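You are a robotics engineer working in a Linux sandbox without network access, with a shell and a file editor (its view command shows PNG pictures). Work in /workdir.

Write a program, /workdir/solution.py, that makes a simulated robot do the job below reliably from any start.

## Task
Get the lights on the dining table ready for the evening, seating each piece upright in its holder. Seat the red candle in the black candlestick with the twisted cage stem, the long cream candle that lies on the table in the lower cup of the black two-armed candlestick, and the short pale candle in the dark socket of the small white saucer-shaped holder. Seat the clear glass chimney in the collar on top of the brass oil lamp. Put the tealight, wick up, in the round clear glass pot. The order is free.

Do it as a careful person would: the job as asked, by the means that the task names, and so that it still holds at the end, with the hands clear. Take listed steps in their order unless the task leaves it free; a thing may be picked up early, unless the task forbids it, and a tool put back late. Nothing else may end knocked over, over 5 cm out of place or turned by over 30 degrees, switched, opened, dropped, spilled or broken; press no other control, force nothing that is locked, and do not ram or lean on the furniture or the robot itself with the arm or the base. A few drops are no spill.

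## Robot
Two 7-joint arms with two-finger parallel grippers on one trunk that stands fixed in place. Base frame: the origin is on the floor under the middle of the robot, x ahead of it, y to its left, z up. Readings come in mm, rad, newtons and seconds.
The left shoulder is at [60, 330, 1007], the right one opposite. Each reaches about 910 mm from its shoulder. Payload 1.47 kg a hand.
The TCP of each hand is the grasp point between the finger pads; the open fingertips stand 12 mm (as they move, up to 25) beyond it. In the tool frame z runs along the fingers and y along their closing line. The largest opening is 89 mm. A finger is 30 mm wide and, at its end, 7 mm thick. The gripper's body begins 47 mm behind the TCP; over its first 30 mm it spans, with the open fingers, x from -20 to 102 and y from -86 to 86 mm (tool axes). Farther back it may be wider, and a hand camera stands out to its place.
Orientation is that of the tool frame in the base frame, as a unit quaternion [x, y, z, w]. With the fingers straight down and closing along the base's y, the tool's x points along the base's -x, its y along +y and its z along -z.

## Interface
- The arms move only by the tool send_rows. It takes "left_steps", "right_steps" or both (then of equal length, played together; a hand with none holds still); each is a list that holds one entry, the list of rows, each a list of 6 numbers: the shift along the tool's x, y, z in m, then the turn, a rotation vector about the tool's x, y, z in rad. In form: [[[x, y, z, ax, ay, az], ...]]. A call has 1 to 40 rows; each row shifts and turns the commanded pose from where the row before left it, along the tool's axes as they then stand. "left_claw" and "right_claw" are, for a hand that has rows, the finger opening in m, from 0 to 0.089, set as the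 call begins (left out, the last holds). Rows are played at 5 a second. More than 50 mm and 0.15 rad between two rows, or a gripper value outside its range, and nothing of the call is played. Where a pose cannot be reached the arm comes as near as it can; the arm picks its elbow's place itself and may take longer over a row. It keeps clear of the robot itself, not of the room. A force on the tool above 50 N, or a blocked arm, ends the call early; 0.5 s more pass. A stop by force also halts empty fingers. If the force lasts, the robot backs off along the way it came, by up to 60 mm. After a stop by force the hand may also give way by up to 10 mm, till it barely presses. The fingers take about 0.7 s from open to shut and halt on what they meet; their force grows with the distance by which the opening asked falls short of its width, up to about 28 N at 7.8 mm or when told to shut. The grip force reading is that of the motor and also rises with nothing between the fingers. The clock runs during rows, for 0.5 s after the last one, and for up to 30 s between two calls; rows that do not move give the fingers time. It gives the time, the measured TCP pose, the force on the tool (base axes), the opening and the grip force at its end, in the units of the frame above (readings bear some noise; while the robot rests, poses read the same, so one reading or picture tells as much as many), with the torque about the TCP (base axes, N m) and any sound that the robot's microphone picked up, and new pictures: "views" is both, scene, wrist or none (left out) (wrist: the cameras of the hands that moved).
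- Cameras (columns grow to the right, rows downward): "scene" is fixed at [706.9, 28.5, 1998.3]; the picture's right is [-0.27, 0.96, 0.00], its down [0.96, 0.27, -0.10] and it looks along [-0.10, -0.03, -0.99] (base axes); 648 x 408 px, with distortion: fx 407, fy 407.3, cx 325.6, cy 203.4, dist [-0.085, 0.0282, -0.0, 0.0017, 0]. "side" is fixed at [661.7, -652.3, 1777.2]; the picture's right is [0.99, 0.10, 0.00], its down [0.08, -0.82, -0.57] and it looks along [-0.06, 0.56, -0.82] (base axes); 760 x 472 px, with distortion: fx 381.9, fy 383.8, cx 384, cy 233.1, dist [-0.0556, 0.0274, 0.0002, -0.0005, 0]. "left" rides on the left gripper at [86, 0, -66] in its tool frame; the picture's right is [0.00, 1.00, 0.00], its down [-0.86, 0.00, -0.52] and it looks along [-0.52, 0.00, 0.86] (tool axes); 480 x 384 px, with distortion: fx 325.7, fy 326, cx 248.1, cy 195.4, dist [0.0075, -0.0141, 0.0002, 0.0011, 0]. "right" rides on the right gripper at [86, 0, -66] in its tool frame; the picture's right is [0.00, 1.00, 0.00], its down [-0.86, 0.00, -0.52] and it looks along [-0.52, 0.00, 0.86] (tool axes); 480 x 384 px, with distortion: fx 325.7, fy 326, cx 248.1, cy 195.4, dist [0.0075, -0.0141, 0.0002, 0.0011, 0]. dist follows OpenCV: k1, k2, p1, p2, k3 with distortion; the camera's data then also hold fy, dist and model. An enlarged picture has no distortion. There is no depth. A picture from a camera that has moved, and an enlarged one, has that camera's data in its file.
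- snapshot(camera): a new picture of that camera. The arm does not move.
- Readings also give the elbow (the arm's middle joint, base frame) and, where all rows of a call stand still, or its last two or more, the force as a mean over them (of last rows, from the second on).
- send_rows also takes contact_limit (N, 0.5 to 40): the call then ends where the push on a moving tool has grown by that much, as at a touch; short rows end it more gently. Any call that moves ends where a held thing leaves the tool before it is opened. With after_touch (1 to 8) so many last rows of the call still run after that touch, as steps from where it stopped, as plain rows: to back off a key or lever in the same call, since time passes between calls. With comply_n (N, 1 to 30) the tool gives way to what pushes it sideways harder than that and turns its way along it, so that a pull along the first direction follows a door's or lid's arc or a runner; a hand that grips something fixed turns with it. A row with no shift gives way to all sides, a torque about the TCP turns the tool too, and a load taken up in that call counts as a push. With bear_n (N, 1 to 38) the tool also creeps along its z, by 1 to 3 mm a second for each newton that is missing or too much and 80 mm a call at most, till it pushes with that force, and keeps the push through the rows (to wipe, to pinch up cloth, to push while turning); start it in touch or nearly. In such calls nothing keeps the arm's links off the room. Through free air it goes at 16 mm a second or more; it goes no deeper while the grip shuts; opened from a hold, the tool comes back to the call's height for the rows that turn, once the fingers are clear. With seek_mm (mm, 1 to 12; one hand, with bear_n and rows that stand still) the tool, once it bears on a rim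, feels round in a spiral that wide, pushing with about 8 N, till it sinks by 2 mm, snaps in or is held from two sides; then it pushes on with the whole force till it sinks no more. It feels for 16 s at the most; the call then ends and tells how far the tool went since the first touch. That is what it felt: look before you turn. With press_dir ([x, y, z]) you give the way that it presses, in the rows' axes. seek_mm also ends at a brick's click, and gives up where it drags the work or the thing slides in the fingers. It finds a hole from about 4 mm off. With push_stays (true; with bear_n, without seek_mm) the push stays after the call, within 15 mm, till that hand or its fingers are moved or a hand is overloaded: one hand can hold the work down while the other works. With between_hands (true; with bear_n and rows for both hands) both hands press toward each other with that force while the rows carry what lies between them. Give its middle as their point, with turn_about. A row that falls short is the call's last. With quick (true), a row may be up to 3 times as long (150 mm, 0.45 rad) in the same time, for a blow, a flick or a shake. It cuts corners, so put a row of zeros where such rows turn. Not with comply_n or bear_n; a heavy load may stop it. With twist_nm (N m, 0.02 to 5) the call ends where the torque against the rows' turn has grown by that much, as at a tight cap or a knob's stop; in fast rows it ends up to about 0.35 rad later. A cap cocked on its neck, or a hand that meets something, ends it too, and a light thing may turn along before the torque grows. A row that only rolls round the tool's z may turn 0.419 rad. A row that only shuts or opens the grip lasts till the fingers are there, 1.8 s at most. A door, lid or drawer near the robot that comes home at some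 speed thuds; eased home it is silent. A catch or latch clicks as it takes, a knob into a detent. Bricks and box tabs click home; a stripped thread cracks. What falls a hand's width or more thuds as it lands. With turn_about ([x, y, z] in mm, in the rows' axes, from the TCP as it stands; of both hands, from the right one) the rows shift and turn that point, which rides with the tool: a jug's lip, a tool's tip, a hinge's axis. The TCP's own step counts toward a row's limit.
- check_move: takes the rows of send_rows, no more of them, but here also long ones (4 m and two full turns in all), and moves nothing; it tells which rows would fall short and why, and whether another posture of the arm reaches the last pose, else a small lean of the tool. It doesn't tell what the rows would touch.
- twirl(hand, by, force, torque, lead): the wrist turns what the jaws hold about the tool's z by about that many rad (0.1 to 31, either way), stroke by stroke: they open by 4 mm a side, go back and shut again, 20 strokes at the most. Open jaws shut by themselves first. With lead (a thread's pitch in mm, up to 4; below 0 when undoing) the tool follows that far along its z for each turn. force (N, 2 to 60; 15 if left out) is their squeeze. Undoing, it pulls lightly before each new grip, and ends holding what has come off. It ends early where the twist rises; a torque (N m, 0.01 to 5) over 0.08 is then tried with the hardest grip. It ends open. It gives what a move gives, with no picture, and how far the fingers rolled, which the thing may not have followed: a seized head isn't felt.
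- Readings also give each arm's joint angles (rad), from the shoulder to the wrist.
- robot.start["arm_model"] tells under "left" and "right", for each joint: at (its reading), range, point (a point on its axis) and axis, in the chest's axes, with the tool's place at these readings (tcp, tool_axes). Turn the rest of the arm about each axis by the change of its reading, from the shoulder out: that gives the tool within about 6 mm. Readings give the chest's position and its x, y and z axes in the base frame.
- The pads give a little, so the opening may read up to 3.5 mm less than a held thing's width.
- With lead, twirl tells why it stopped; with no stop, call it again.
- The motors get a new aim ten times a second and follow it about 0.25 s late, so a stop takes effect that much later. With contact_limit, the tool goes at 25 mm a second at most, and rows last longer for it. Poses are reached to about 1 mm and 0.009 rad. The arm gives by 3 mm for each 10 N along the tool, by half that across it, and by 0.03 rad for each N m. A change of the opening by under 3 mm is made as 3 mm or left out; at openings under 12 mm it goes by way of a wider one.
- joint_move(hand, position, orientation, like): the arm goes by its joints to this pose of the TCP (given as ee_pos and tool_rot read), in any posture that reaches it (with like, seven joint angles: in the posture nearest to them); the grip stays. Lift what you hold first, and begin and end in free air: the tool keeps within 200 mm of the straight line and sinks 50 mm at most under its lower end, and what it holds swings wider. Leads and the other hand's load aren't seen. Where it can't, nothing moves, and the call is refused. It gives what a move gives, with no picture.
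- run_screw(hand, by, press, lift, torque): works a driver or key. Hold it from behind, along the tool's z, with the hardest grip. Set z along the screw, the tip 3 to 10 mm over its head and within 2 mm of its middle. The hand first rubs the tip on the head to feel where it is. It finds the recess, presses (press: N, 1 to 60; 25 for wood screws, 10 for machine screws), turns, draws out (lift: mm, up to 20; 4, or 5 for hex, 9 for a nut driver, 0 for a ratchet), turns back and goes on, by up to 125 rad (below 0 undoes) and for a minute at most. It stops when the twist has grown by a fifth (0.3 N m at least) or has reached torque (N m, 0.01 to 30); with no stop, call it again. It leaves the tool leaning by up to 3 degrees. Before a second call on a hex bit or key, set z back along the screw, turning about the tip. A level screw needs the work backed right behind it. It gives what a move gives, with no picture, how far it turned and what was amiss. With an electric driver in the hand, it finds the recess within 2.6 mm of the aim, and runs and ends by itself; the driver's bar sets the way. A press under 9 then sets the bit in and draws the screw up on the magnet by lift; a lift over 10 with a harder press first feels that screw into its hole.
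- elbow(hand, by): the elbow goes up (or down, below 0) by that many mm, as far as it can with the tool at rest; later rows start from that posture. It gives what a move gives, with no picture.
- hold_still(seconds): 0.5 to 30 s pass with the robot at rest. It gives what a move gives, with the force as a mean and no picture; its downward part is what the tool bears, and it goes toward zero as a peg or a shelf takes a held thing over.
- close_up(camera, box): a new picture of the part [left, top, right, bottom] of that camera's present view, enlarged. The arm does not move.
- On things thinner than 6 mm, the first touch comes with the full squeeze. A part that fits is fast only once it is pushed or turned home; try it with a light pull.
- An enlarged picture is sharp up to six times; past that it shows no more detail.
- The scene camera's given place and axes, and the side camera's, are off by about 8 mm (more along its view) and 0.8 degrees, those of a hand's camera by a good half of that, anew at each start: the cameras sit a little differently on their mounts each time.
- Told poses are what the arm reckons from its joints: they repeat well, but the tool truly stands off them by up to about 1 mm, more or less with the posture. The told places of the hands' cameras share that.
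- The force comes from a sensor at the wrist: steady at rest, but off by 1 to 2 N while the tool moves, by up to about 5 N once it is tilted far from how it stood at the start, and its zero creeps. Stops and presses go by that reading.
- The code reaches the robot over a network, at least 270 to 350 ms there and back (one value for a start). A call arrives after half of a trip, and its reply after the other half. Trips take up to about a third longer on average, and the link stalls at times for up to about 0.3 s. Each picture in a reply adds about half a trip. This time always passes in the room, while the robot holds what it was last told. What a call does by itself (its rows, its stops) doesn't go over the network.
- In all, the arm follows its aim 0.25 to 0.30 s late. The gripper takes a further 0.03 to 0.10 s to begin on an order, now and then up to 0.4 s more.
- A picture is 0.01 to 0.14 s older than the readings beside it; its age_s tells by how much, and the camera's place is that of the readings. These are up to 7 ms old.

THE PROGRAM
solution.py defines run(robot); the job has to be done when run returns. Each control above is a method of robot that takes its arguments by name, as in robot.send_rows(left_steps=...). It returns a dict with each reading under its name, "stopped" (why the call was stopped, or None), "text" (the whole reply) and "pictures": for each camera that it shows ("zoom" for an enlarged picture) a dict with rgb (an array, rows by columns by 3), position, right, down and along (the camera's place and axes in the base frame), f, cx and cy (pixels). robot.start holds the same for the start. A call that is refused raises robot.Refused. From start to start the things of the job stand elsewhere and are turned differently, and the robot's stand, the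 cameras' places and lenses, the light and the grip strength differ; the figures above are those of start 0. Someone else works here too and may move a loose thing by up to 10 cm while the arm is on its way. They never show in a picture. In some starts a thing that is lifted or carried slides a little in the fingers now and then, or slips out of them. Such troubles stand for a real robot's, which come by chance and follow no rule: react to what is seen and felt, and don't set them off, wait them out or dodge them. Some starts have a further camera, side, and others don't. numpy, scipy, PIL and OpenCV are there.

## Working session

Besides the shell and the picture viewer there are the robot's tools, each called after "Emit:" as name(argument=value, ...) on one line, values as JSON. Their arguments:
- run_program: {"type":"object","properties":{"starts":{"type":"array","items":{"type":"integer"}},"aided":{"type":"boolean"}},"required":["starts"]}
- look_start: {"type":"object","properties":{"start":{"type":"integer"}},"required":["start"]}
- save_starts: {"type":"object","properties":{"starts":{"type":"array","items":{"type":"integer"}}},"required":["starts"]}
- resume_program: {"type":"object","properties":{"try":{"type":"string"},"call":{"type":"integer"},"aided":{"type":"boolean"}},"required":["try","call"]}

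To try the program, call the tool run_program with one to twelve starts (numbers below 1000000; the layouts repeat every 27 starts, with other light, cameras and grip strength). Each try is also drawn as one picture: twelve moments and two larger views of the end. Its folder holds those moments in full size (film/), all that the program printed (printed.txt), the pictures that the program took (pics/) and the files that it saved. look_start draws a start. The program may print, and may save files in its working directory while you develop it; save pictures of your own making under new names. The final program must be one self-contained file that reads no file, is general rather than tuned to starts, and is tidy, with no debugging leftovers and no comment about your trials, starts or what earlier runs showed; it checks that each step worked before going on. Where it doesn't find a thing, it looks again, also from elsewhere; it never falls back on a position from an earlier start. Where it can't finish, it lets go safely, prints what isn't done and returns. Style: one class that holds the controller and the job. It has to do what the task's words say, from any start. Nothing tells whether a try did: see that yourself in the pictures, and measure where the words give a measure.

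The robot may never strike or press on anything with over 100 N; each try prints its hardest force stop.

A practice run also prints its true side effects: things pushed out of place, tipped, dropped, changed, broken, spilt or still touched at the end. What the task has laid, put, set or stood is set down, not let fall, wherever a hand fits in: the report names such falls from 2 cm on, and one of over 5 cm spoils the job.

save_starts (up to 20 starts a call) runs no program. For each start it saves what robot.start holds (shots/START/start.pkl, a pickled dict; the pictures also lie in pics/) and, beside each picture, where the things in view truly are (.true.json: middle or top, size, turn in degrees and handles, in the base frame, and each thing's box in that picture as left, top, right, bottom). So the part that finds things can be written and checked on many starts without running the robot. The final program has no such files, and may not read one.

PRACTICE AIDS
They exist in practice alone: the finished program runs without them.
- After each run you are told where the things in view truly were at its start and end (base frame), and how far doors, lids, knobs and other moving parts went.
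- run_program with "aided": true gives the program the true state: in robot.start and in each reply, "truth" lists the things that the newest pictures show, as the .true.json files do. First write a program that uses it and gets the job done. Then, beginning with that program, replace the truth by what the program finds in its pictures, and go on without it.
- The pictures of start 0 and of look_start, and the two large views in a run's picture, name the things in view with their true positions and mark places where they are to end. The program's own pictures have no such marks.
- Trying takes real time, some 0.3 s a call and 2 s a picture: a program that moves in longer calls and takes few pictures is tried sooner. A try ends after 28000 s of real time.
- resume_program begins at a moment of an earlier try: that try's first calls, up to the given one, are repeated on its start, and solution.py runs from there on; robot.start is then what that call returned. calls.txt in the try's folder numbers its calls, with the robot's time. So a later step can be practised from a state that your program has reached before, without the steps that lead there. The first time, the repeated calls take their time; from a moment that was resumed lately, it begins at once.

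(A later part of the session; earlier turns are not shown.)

Emit:
run_program(starts=[204,146,147,148,149,151])

```text
start 204: the program ran to its end; ended at 498 s after 244 calls; force stops 0; side effects: none; picture: runs/044_start204/film.png
truly, at the start (base frame, mm): spare candle middle [580.0, -120.0, 770.0], turned -180.0 degrees; twisted candlestick socket top [860.0, 200.0, 995.0], turned -180.0 degrees; spare candle middle [660.0, -200.0, 770.0], turned -180.0 degrees; twin candlestick low socket top [834.0, 18.0, 1006.0], turned 180.0 degrees; candle middle [590.0, 245.0, 770.0], turned -180.0 degrees; chamberstick socket top [710.0, 140.0, 772.0], turned 120.0 degrees; lamp chimney middle [588.0, 71.0, 845.0], turned -171.0 degrees; lamp gallery top [740.0, -100.0, 900.0], turned 180.0 degrees; tealight middle [646.0, -440.0, 767.0], turned 7.0 degrees; glass pot top [947.0, -209.0, 768.0], turned -4.0 degrees
truly, at the end (base frame, mm): spare candle middle [860.0, 201.0, 1095.0], turned 65.0 degrees; twisted candlestick socket top [860.0, 200.0, 995.0], turned 180.0 degrees; spare candle middle [833.0, 18.0, 1106.0], turned 52.0 degrees; twin candlestick low socket top [834.0, 18.0, 1006.0], turned -180.0 degrees; candle middle [710.0, 141.0, 837.0], turned 25.0 degrees; chamberstick socket top [710.0, 140.0, 772.0], turned 120.0 degrees; lamp chimney middle [739.0, -98.0, 985.0], turned 138.0 degrees; lamp gallery top [740.0, -100.0, 900.0], turned -180.0 degrees; tealight middle [922.0, -211.0, 775.0], turned 30.0 degrees; glass pot top [912.0, -212.0, 768.0], turned -8.0 degrees
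truly, parts that move: lamp wick wheel turns from 0 (shut) to 90 (open) degrees: 0 at the start, 0 to 0 on the way, 0 at the end
All five pieces are seated.

start 146: the program ran to its end; ended at 455 s after 222 calls; force stops 0; side effects: none; picture: runs/044_start146/film.png
truly, at the start (base frame, mm): spare candle middle [580.0, 30.0, 770.0], turned 180.0 degrees; twisted candlestick socket top [860.0, 350.0, 995.0], turned 180.0 degrees; spare candle middle [660.0, -50.0, 770.0], turned 180.0 degrees; twin candlestick low socket top [834.0, 168.0, 1006.0], turned 180.0 degrees; candle middle [590.0, 395.0, 770.0], turned 180.0 degrees; chamberstick socket top [710.0, 290.0, 772.0], turned 120.0 degrees; lamp chimney middle [690.0, 152.0, 845.0], turned 59.0 degrees; lamp gallery top [740.0, 50.0, 900.0], turned 180.0 degrees; tealight middle [630.0, -227.0, 767.0], turned 77.0 degrees; glass pot top [871.0, -250.0, 768.0], turned 34.0 degrees
truly, at the end (base frame, mm): spare candle middle [862.0, 350.0, 1095.0], turned 76.0 degrees; twisted candlestick socket top [860.0, 350.0, 995.0], turned 180.0 degrees; spare candle middle [834.0, 168.0, 1106.0], turned 63.0 degrees; twin candlestick low socket top [834.0, 168.0, 1006.0], turned 180.0 degrees; candle middle [711.0, 289.0, 837.0], turned 38.0 degrees; chamberstick socket top [710.0, 290.0, 772.0], turned 120.0 degrees; lamp chimney middle [740.0, 50.0, 985.0], turned 82.0 degrees; lamp gallery top [740.0, 50.0, 900.0], turned 180.0 degrees; tealight middle [880.0, -243.0, 775.0], turned 61.0 degrees; glass pot top [871.0, -250.0, 768.0], turned 34.0 degrees
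truly, parts that move: lamp wick wheel turns from 0 (shut) to 90 (open) degrees: 0 at the start, 0 to 0 on the way, 0 at the end
All five pieces are seated.

start 147: the program ran to its end; ended at 457 s after 229 calls; force stops 0; side effects: none; picture: runs/044_start147/film.png
truly, at the start (base frame, mm): spare candle middle [580.0, 30.0, 770.0], turned -180.0 degrees; twisted candlestick socket top [860.0, 350.0, 995.0], turned -180.0 degrees; spare candle middle [660.0, -50.0, 770.0], turned -180.0 degrees; twin candlestick low socket top [834.0, 168.0, 1006.0], turned 180.0 degrees; candle middle [590.0, 395.0, 770.0], turned -180.0 degrees; chamberstick socket top [710.0, 290.0, 772.0], turned 120.0 degrees; lamp chimney middle [586.0, 183.0, 845.0], turned 135.0 degrees; lamp gallery top [740.0, 50.0, 900.0], turned 180.0 degrees; tealight middle [660.0, -299.0, 767.0], turned -120.0 degrees; glass pot top [833.0, -163.0, 768.0], turned 153.0 degrees
truly, at the end (base frame, mm): spare candle middle [860.0, 351.0, 1095.0], turned 76.0 degrees; twisted candlestick socket top [860.0, 350.0, 995.0], turned 180.0 degrees; spare candle middle [833.0, 168.0, 1106.0], turned 63.0 degrees; twin candlestick low socket top [834.0, 168.0, 1006.0], turned -180.0 degrees; candle middle [709.0, 290.0, 837.0], turned 38.0 degrees; chamberstick socket top [710.0, 290.0, 772.0], turned 120.0 degrees; lamp chimney middle [737.0, 49.0, 985.0], turned 177.0 degrees; lamp gallery top [740.0, 50.0, 900.0], turned -180.0 degrees; tealight middle [843.0, -173.0, 775.0], turned -173.0 degrees; glass pot top [832.0, -162.0, 768.0], turned 152.0 degrees
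truly, parts that move: lamp wick wheel turns from 0 (shut) to 90 (open) degrees: 0 at the start, 0 to 0 on the way, 0 at the end
All five pieces are seated.

start 148: the program ran to its end; ended at 433 s after 219 calls; force stops 0; side effects: none; picture: runs/044_start148/film.png
truly, at the start (base frame, mm): spare candle middle [580.0, -70.0, 770.0], turned 180.0 degrees; twisted candlestick socket top [860.0, 250.0, 995.0], turned 180.0 degrees; spare candle middle [660.0, -150.0, 770.0], turned 180.0 degrees; twin candlestick low socket top [834.0, 68.0, 1006.0], turned 180.0 degrees; candle middle [590.0, 295.0, 770.0], turned 180.0 degrees; chamberstick socket top [710.0, 190.0, 772.0], turned 120.0 degrees; lamp chimney middle [544.0, 87.0, 845.0], turned 76.0 degrees; lamp gallery top [740.0, -50.0, 900.0], turned 180.0 degrees; tealight middle [606.0, -479.0, 767.0], turned -97.0 degrees; glass pot top [871.0, -384.0, 768.0], turned -153.0 degrees
truly, at the end (base frame, mm): spare candle middle [860.0, 250.0, 1095.0], turned 68.0 degrees; twisted candlestick socket top [860.0, 250.0, 995.0], turned 180.0 degrees; spare candle middle [833.0, 68.0, 1106.0], turned 54.0 degrees; twin candlestick low socket top [834.0, 68.0, 1006.0], turned 180.0 degrees; candle middle [711.0, 188.0, 837.0], turned 29.0 degrees; chamberstick socket top [710.0, 190.0, 772.0], turned 120.0 degrees; lamp chimney middle [740.0, -50.0, 985.0], turned 31.0 degrees; lamp gallery top [740.0, -50.0, 900.0], turned 180.0 degrees; tealight middle [878.0, -385.0, 775.0], turned -25.0 degrees; glass pot top [871.0, -384.0, 768.0], turned -153.0 degrees
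truly, parts that move: lamp wick wheel turns from 0 (shut) to 90 (open) degrees: 0 at the start, 0 to 0 on the way, 0 at the end
All five pieces are seated.

start 149: the program ran to its end; ended at 456 s after 221 calls; force stops 0; side effects: none; picture: runs/044_start149/film.png
truly, at the start (base frame, mm): spare candle middle [580.0, -20.0, 770.0], turned 180.0 degrees; twisted candlestick socket top [860.0, 300.0, 995.0], turned 180.0 degrees; spare candle middle [660.0, -100.0, 770.0], turned 180.0 degrees; twin candlestick low socket top [834.0, 118.0, 1006.0], turned 180.0 degrees; candle middle [590.0, 345.0, 770.0], turned 180.0 degrees; chamberstick socket top [710.0, 240.0, 772.0], turned 120.0 degrees; lamp chimney middle [553.0, 188.0, 845.0], turned -108.0 degrees; lamp gallery top [740.0, 0.0, 900.0], turned 180.0 degrees; tealight middle [897.0, -369.0, 767.0], turned 106.0 degrees; glass pot top [820.0, -144.0, 768.0], turned 112.0 degrees
truly, at the end (base frame, mm): spare candle middle [859.0, 300.0, 1095.0], turned 72.0 degrees; twisted candlestick socket top [860.0, 300.0, 995.0], turned 180.0 degrees; spare candle middle [833.0, 117.0, 1106.0], turned 59.0 degrees; twin candlestick low socket top [834.0, 118.0, 1006.0], turned 180.0 degrees; candle middle [710.0, 239.0, 837.0], turned 34.0 degrees; chamberstick socket top [710.0, 240.0, 772.0], turned 120.0 degrees; lamp chimney middle [739.0, 0.0, 985.0], turned -62.0 degrees; lamp gallery top [740.0, 0.0, 900.0], turned 180.0 degrees; tealight middle [832.0, -147.0, 775.0], turned 124.0 degrees; glass pot top [820.0, -144.0, 768.0], turned 112.0 degrees
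truly, parts that move: lamp wick wheel turns from 0 (shut) to 90 (open) degrees: 0 at the start, 0 to 0 on the way, 0 at the end
All five pieces are seated.

start 151: the program ran to its end; ended at 464 s after 231 calls; force stops 0; side effects: none; picture: runs/044_start151/film.png
truly, at the start (base frame, mm): spare candle middle [580.0, -20.0, 770.0], turned 180.0 degrees; twisted candlestick socket top [860.0, 300.0, 995.0], turned 180.0 degrees; spare candle middle [660.0, -100.0, 770.0], turned 180.0 degrees; twin candlestick low socket top [834.0, 118.0, 1006.0], turned 180.0 degrees; candle middle [590.0, 345.0, 770.0], turned 180.0 degrees; chamberstick socket top [710.0, 240.0, 772.0], turned 120.0 degrees; lamp chimney middle [657.0, 99.0, 845.0], turned -10.0 degrees; lamp gallery top [740.0, 0.0, 900.0], turned 180.0 degrees; tealight middle [693.0, -382.0, 767.0], turned 24.0 degrees; glass pot top [811.0, -148.0, 768.0], turned 108.0 degrees
truly, at the end (base frame, mm): spare candle middle [861.0, 300.0, 1095.0], turned 72.0 degrees; twisted candlestick socket top [860.0, 300.0, 995.0], turned 180.0 degrees; spare candle middle [834.0, 118.0, 1106.0], turned 51.0 degrees; twin candlestick low socket top [834.0, 118.0, 1006.0], turned 180.0 degrees; candle middle [710.0, 239.0, 837.0], turned 36.0 degrees; chamberstick socket top [710.0, 240.0, 772.0], turned 120.0 degrees; lamp chimney middle [738.0, 1.0, 985.0], turned 16.0 degrees; lamp gallery top [740.0, 0.0, 900.0], turned -180.0 degrees; tealight middle [820.0, -145.0, 775.0], turned 46.0 degrees; glass pot top [811.0, -148.0, 768.0], turned 108.0 degrees
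truly, parts that move: lamp wick wheel turns from 0 (shut) to 90 (open) degrees: 0 at the start, 0 to 0 on the way, 0 at the end
All five pieces are seated.
```

View /workdir/runs/044_start204/film.png

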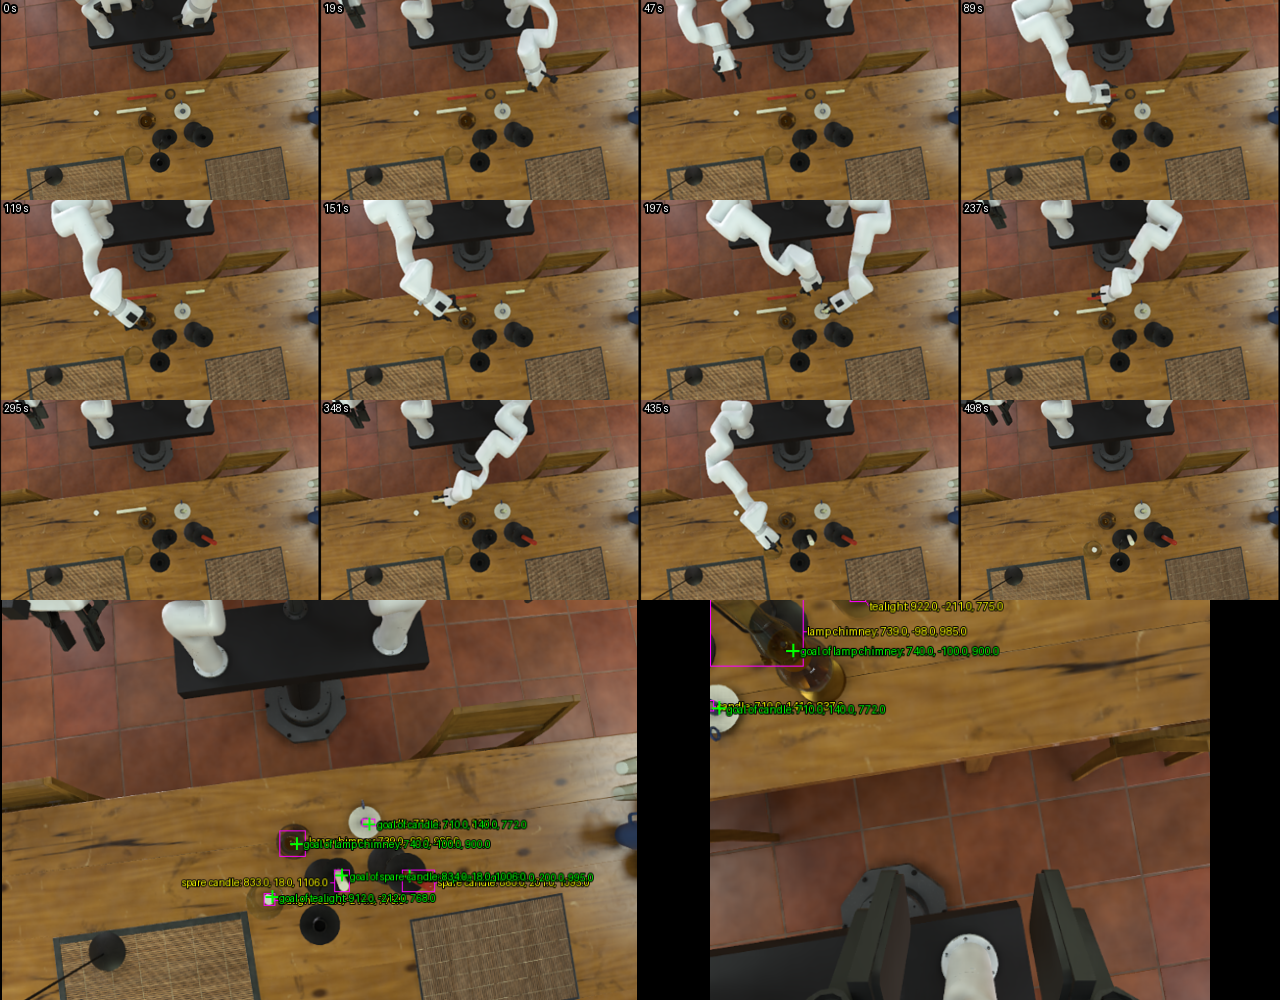

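Emit:
run_program(starts=[152,153,154,155,156,157])

```text
start 152: the program ran to its end; ended at 551 s after 266 calls; force stops 0; side effects: none; picture: runs/045_start152/film.png
truly, at the start (base frame, mm): spare candle middle [630.0, 30.0, 770.0], turned -180.0 degrees; twisted candlestick socket top [910.0, 350.0, 995.0], turned -180.0 degrees; spare candle middle [710.0, -50.0, 770.0], turned -180.0 degrees; twin candlestick low socket top [884.0, 168.0, 1006.0], turned 180.0 degrees; candle middle [640.0, 395.0, 770.0], turned -180.0 degrees; chamberstick socket top [760.0, 290.0, 772.0], turned 120.0 degrees; lamp chimney middle [659.0, 182.0, 845.0], turned -68.0 degrees; lamp gallery top [790.0, 50.0, 900.0], turned 180.0 degrees; tealight middle [697.0, -328.0, 767.0], turned 44.0 degrees; glass pot top [831.0, -229.0, 768.0], turned -74.0 degrees
truly, at the end (base frame, mm): spare candle middle [910.0, 350.0, 1095.0], turned 83.0 degrees; twisted candlestick socket top [910.0, 350.0, 995.0], turned 180.0 degrees; spare candle middle [883.0, 168.0, 1106.0], turned 63.0 degrees; twin candlestick low socket top [884.0, 168.0, 1006.0], turned -180.0 degrees; candle middle [759.0, 290.0, 837.0], turned 39.0 degrees; chamberstick socket top [760.0, 290.0, 772.0], turned 120.0 degrees; lamp chimney middle [791.0, 50.0, 985.0], turned -29.0 degrees; lamp gallery top [790.0, 50.0, 900.0], turned -180.0 degrees; tealight middle [839.0, -229.0, 775.0], turned 125.0 degrees; glass pot top [830.0, -230.0, 768.0], turned -74.0 degrees
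truly, parts that move: lamp wick wheel turns from 0 (shut) to 90 (open) degrees: 0 at the start, 0 to 0 on the way, 0 at the end
Setback: the fingers did not get the tealight
All five pieces are seated.

start 153: the program ran to its end; ended at 473 s after 233 calls; force stops 0; side effects: none; picture: runs/045_start153/film.png
truly, at the start (base frame, mm): spare candle middle [580.0, -20.0, 770.0], turned 180.0 degrees; twisted candlestick socket top [860.0, 300.0, 995.0], turned 180.0 degrees; spare candle middle [660.0, -100.0, 770.0], turned 180.0 degrees; twin candlestick low socket top [834.0, 118.0, 1006.0], turned 180.0 degrees; candle middle [590.0, 345.0, 770.0], turned 180.0 degrees; chamberstick socket top [710.0, 240.0, 772.0], turned 120.0 degrees; lamp chimney middle [701.0, 110.0, 845.0], turned 10.0 degrees; lamp gallery top [740.0, 0.0, 900.0], turned 180.0 degrees; tealight middle [557.0, -351.0, 767.0], turned -51.0 degrees; glass pot top [807.0, -389.0, 768.0], turned -150.0 degrees
truly, at the end (base frame, mm): spare candle middle [861.0, 300.0, 1095.0], turned 71.0 degrees; twisted candlestick socket top [860.0, 300.0, 995.0], turned 180.0 degrees; spare candle middle [832.0, 117.0, 1106.0], turned 58.0 degrees; twin candlestick low socket top [834.0, 118.0, 1006.0], turned 180.0 degrees; candle middle [710.0, 239.0, 837.0], turned 34.0 degrees; chamberstick socket top [710.0, 240.0, 772.0], turned 120.0 degrees; lamp chimney middle [740.0, 0.0, 985.0], turned 40.0 degrees; lamp gallery top [740.0, 0.0, 900.0], turned 180.0 degrees; tealight middle [815.0, -386.0, 775.0], turned 13.0 degrees; glass pot top [806.0, -391.0, 768.0], turned -150.0 degrees
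truly, parts that move: lamp wick wheel turns from 0 (shut) to 90 (open) degrees: 0 at the start, 0 to 0 on the way, 0 at the end
All five pieces are seated.

start 154: the program ran to its end; ended at 574 s after 293 calls; force stops 0; side effects: none; picture: runs/045_start154/film.png
truly, at the start (base frame, mm): spare candle middle [580.0, -20.0, 770.0], turned 180.0 degrees; twisted candlestick socket top [860.0, 300.0, 995.0], turned 180.0 degrees; spare candle middle [660.0, -100.0, 770.0], turned 180.0 degrees; twin candlestick low socket top [834.0, 118.0, 1006.0], turned 180.0 degrees; candle middle [590.0, 345.0, 770.0], turned 180.0 degrees; chamberstick socket top [710.0, 240.0, 772.0], turned 120.0 degrees; lamp chimney middle [657.0, 104.0, 845.0], turned -143.0 degrees; lamp gallery top [740.0, 0.0, 900.0], turned 180.0 degrees; tealight middle [618.0, -451.0, 767.0], turned 27.0 degrees; glass pot top [820.0, -251.0, 768.0], turned 98.0 degrees
truly, at the end (base frame, mm): spare candle middle [859.0, 299.0, 1095.0], turned 71.0 degrees; twisted candlestick socket top [860.0, 300.0, 995.0], turned 180.0 degrees; spare candle middle [835.0, 116.0, 1106.0], turned 49.0 degrees; twin candlestick low socket top [834.0, 118.0, 1006.0], turned 180.0 degrees; candle middle [710.0, 239.0, 837.0], turned -146.0 degrees; chamberstick socket top [711.0, 239.0, 772.0], turned 120.0 degrees; lamp chimney middle [741.0, 0.0, 985.0], turned -123.0 degrees; lamp gallery top [740.0, 0.0, 900.0], turned 180.0 degrees; tealight middle [827.0, -248.0, 775.0], turned 45.0 degrees; glass pot top [820.0, -251.0, 768.0], turned 98.0 degrees
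truly, parts that move: lamp wick wheel turns from 0 (shut) to 90 (open) degrees: 0 at the start, 0 to 0 on the way, 0 at the end
Setback: the short candle slipped out of the fingers
All five pieces are seated.

start 155: the program ran to its end; ended at 457 s after 220 calls; force stops 0; side effects: none; picture: runs/045_start155/film.png
truly, at the start (base frame, mm): spare candle middle [630.0, -70.0, 770.0], turned 180.0 degrees; twisted candlestick socket top [910.0, 250.0, 995.0], turned 180.0 degrees; spare candle middle [710.0, -150.0, 770.0], turned 180.0 degrees; twin candlestick low socket top [884.0, 67.0, 1006.0], turned 180.0 degrees; candle middle [640.0, 295.0, 770.0], turned 180.0 degrees; chamberstick socket top [760.0, 190.0, 772.0], turned 120.0 degrees; lamp chimney middle [680.0, 86.0, 845.0], turned 70.0 degrees; lamp gallery top [790.0, -50.0, 900.0], turned 180.0 degrees; tealight middle [686.0, -377.0, 767.0], turned -5.0 degrees; glass pot top [863.0, -372.0, 768.0], turned 105.0 degrees
truly, at the end (base frame, mm): spare candle middle [910.0, 250.0, 1095.0], turned 76.0 degrees; twisted candlestick socket top [910.0, 250.0, 995.0], turned 180.0 degrees; spare candle middle [884.0, 68.0, 1106.0], turned 65.0 degrees; twin candlestick low socket top [884.0, 67.0, 1006.0], turned 180.0 degrees; candle middle [761.0, 188.0, 837.0], turned 30.0 degrees; chamberstick socket top [760.0, 190.0, 772.0], turned 120.0 degrees; lamp chimney middle [790.0, -50.0, 985.0], turned 65.0 degrees; lamp gallery top [790.0, -50.0, 900.0], turned 180.0 degrees; tealight middle [870.0, -372.0, 775.0], turned -12.0 degrees; glass pot top [862.0, -374.0, 768.0], turned 106.0 degrees
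truly, parts that move: lamp wick wheel turns from 0 (shut) to 90 (open) degrees: 0 at the start, 0 to 0 on the way, 0 at the end
All five pieces are seated.

start 156: the program ran to its end; ended at 456 s after 221 calls; force stops 0; side effects: none; picture: runs/045_start156/film.png
truly, at the start (base frame, mm): spare candle middle [580.0, -70.0, 770.0], turned 180.0 degrees; twisted candlestick socket top [860.0, 250.0, 995.0], turned 180.0 degrees; spare candle middle [660.0, -150.0, 770.0], turned 180.0 degrees; twin candlestick low socket top [834.0, 68.0, 1006.0], turned 180.0 degrees; candle middle [590.0, 295.0, 770.0], turned 180.0 degrees; chamberstick socket top [710.0, 190.0, 772.0], turned 120.0 degrees; lamp chimney middle [724.0, 69.0, 845.0], turned -33.0 degrees; lamp gallery top [740.0, -50.0, 900.0], turned 180.0 degrees; tealight middle [585.0, -456.0, 767.0], turned -56.0 degrees; glass pot top [844.0, -292.0, 768.0], turned 132.0 degrees
truly, at the end (base frame, mm): spare candle middle [860.0, 250.0, 1095.0], turned 69.0 degrees; twisted candlestick socket top [860.0, 250.0, 995.0], turned 180.0 degrees; spare candle middle [833.0, 68.0, 1106.0], turned 56.0 degrees; twin candlestick low socket top [834.0, 68.0, 1006.0], turned 180.0 degrees; candle middle [710.0, 188.0, 837.0], turned 30.0 degrees; chamberstick socket top [710.0, 190.0, 772.0], turned 120.0 degrees; lamp chimney middle [741.0, -50.0, 985.0], turned -15.0 degrees; lamp gallery top [740.0, -50.0, 900.0], turned 180.0 degrees; tealight middle [852.0, -291.0, 775.0], turned 26.0 degrees; glass pot top [843.0, -291.0, 768.0], turned 131.0 degrees
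truly, parts that move: lamp wick wheel turns from 0 (shut) to 90 (open) degrees: 0 at the start, 0 to 0 on the way, 0 at the end
All five pieces are seated.

start 157: the program ran to its end; ended at 453 s after 223 calls; force stops 0; side effects: none; picture: runs/045_start157/film.png
truly, at the start (base frame, mm): spare candle middle [630.0, 30.0, 770.0], turned 180.0 degrees; twisted candlestick socket top [910.0, 350.0, 995.0], turned 180.0 degrees; spare candle middle [710.0, -50.0, 770.0], turned 180.0 degrees; twin candlestick low socket top [884.0, 167.0, 1006.0], turned 180.0 degrees; candle middle [640.0, 395.0, 770.0], turned 180.0 degrees; chamberstick socket top [760.0, 290.0, 772.0], turned 120.0 degrees; lamp chimney middle [760.0, 168.0, 845.0], turned 170.0 degrees; lamp gallery top [790.0, 50.0, 900.0], turned 180.0 degrees; tealight middle [613.0, -307.0, 767.0], turned 140.0 degrees; glass pot top [911.0, -177.0, 768.0], turned 138.0 degrees
truly, at the end (base frame, mm): spare candle middle [910.0, 349.0, 1095.0], turned 83.0 degrees; twisted candlestick socket top [910.0, 350.0, 995.0], turned 180.0 degrees; spare candle middle [883.0, 167.0, 1106.0], turned 62.0 degrees; twin candlestick low socket top [884.0, 167.0, 1006.0], turned 180.0 degrees; candle middle [760.0, 291.0, 837.0], turned 39.0 degrees; chamberstick socket top [760.0, 290.0, 772.0], turned 120.0 degrees; lamp chimney middle [792.0, 50.0, 985.0], turned -177.0 degrees; lamp gallery top [790.0, 50.0, 900.0], turned 180.0 degrees; tealight middle [921.0, -175.0, 775.0], turned 71.0 degrees; glass pot top [911.0, -177.0, 768.0], turned 138.0 degrees
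truly, parts that move: lamp wick wheel turns from 0 (shut) to 90 (open) degrees: 0 at the start, 0 to 0 on the way, 0 at the end
All five pieces are seated.
```

View /workdir/runs/045_start152/film.png

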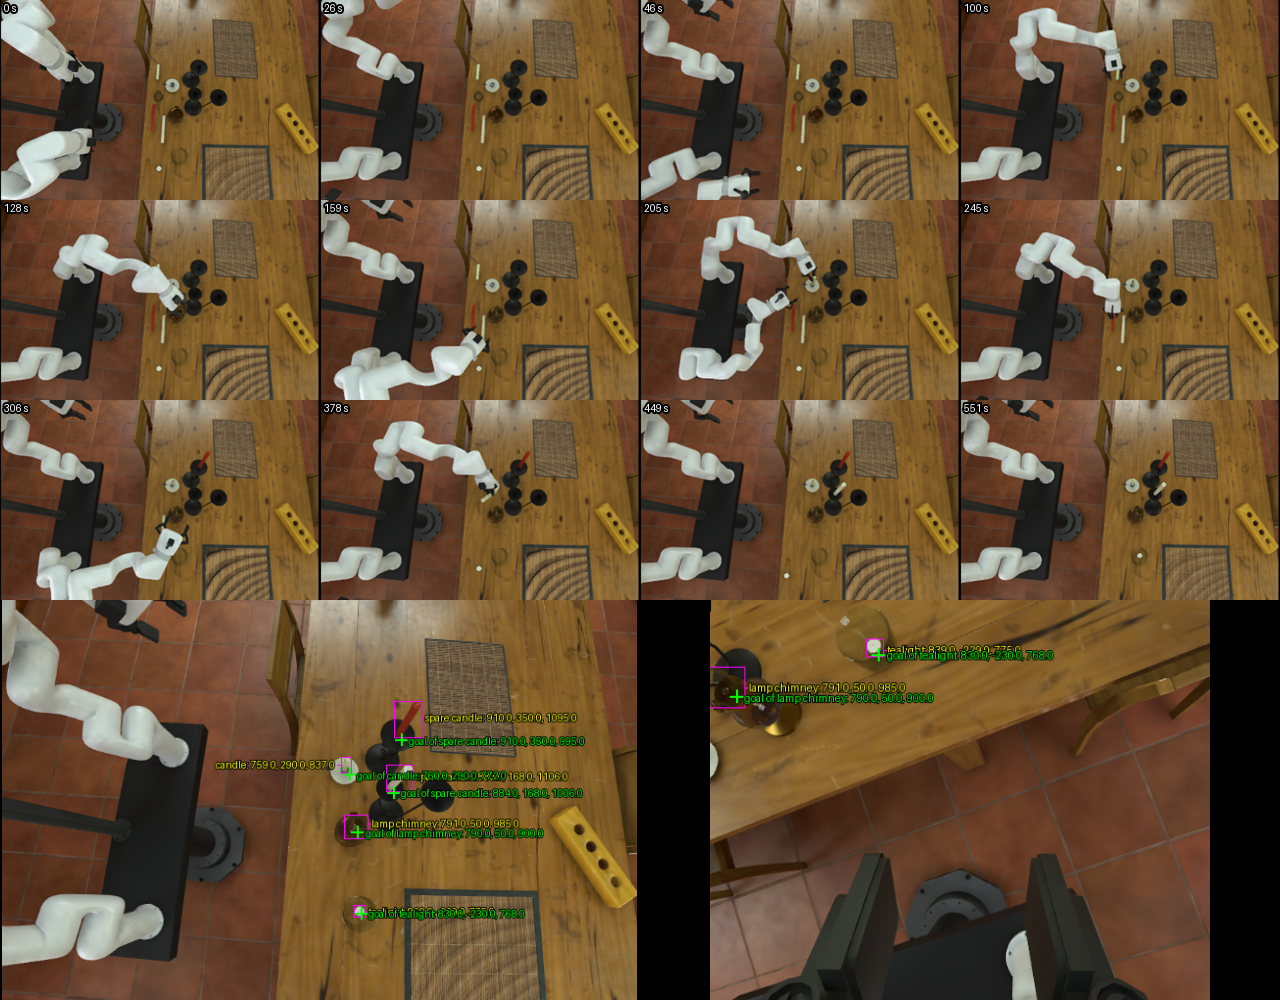

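View /workdir/runs/045_start154/film.png

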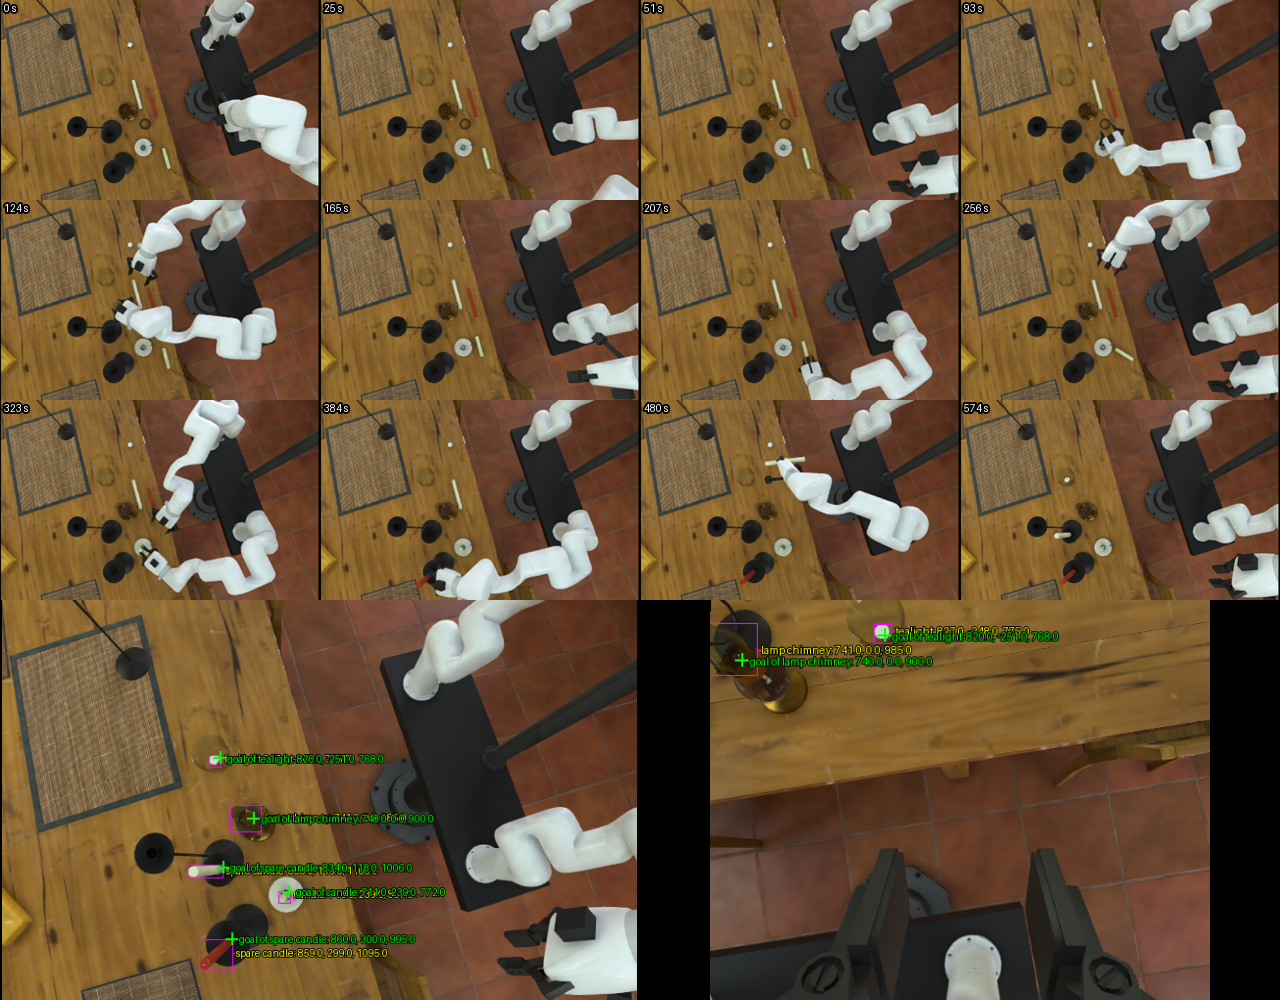

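```bash
cd /workdir && ls runs/045_start152 && sed -n 195,235p runs/045_start152/calls.txt | cut -c1-220; ls runs/045_start152/pics | grep png | tail -45 | tr '\n' ' '; echo; ls runs/045_start154/pics | grep png | tr '\n' ' '
```

```text
calls.txt
film
film.png
pics
printed.txt
solution.py
195 424.4 s joint_move
196 424.8 s close_up
197 425.4 s close_up
198 425.9 s snapshot
199 429.1 s send_rows
200 429.4 s snapshot
201 432.7 s send_rows
202 434.8 s send_rows
203 436.8 s send_rows
204 438.7 s send_rows
205 442.9 s send_rows
206 445.8 s joint_move
207 448.6 s send_rows
208 451.3 s joint_move
209 451.7 s snapshot
210 454.7 s joint_move
211 455.0 s snapshot
212 457.3 s joint_move
213 457.6 s snapshot
214 460.7 s joint_move
215 461.1 s snapshot
216 464.0 s joint_move
217 464.4 s snapshot
218 466.9 s joint_move
219 469.1 s joint_move
220 471.3 s send_rows
221 474.6 s joint_move
222 475.1 s snapshot
223 478.0 s joint_move
224 478.4 s snapshot
225 481.5 s joint_move
226 481.8 s snapshot
227 484.7 s joint_move
228 485.2 s snapshot
229 489.0 s joint_move
230 489.3 s snapshot
231 492.5 s joint_move
232 494.9 s joint_move
233 495.3 s close_up
234 495.8 s close_up
235 497.8 s close_up
190_zoom.png 193_zoom.png 194_zoom.png 195_left.png 198_left.png 207_zoom.png 208_zoom.png 209_left.png 212_left.png 213_zoom.png 215_left.png 216_zoom.png 223_zoom.png 224_left.png 227_zoom.png 228_zoom.png 232_zoom.png 233_zoom.png 234_right.png 236_right.png 246_left.png 248_left.png 250_left.png 252_left.png 254_left.png 260_right.png 262_right.png 264_right.png 266_right.png 268_right.png 271_zoom.png 272_zoom.png 273_zoom.png 274_zoom.png 278_zoom.png 279_zoom.png 280_right.png 282_right.png 289_zoom.png 290_zoom.png 291_right.png 294_right.png 302_zoom.png 303_zoom.png 304_right.png 
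000_left.png 000_right.png 000_scene.png 000_side.png 006_left.png 009_left.png 011_left.png 014_left.png 016_left.png 023_right.png 025_right.png 028_right.png 030_right.png 033_right.png 037_zoom.png 038_zoom.png 039_zoom.png 041_zoom.png 045_zoom.png 046_zoom.png 047_left.png 050_left.png 058_zoom.png 059_zoom.png 060_left.png 064_left.png 065_zoom.png 068_left.png 069_zoom.png 076_zoom.png 077_left.png 081_zoom.png 082_zoom.png 086_zoom.png 087_zoom.png 088_left.png 090_left.png 093_zoom.png 094_zoom.png 097_zoom.png 098_zoom.png 099_left.png 102_left.png 115_zoom.png 116_zoom.png 120_zoom.png 121_zoom.png 122_left.png 124_left.png 135_left.png 137_left.png 139_left.png 141_left.png 144_left.png 149_right.png 152_right.png 154_right.png 156_right.png 158_right.png 162_zoom.png 163_zoom.png 164_zoom.png 165_zoom.png 169_zoom.png 170_zoom.png 171_left.png 173_left.png 181_zoom.png 182_zoom.png 183_left.png 187_left.png 188_zoom.png 191_left.png 192_zoom.png 198_zoom.png 199_left.png 204_zoom.png 205_zoom.png 208_zoom.png 209_zoom.png 210_left.png 212_left.png 222_zoom.png 223_zoom.png 224_left.png 228_left.png 229_zoom.png 231_left.png 232_zoom.png 239_zoom.png 240_left.png 243_zoom.png 244_zoom.png 247_zoom.png 248_zoom.png 249_right.png 252_right.png 264_zoom.png 265_zoom.png 269_zoom.png 270_zoom.png 271_left.png 273_left.png 282_zoom.png 283_zoom.png 284_left.png 287_left.png 288_zoom.png 290_left.png 291_zoom.png 298_zoom.png 299_left.png 302_zoom.png 303_zoom.png 306_zoom.png 307_zoom.png 308_right.png 310_right.png 318_zoom.png 319_zoom.png 320_right.png 322_right.png 331_zoom.png 332_zoom.png 333_right.png 
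```

```bash
cd /workdir && python3 - <<'E'
import cv2,numpy as np
def m(d,fs,out):
    ims=[]
    for f in fs:
        im=cv2.imread(f'runs/{d}/pics/{f}.png'); h=320; im=cv2.resize(im,(400,int(im.shape[0]*400/im.shape[1]))) if im.shape[1]/im.shape[0]>1.25 else cv2.resize(im,(int(im.shape[1]*h/im.shape[0]),h))
        c=np.zeros((h,400,3),np.uint8); c[:im.shape[0],:im.shape[1]]=im[:h,:400]; cv2.putText(c,f,(4,16),0,.6,(255,255,255),2); ims.append(c)
    cv2.imwrite(out,np.vstack([np.hstack(ims[i:i+3]) for i in range(0,len(ims),3)]))
m('045_start152',['232_zoom','234_right','236_right','271_zoom','280_right','304_right'],'v/a152.png')
m('045_start154',['187_left','188_zoom','191_left','192_zoom','198_zoom','199_left'],'v/a154.png')
E
```

```text
(no output)
```

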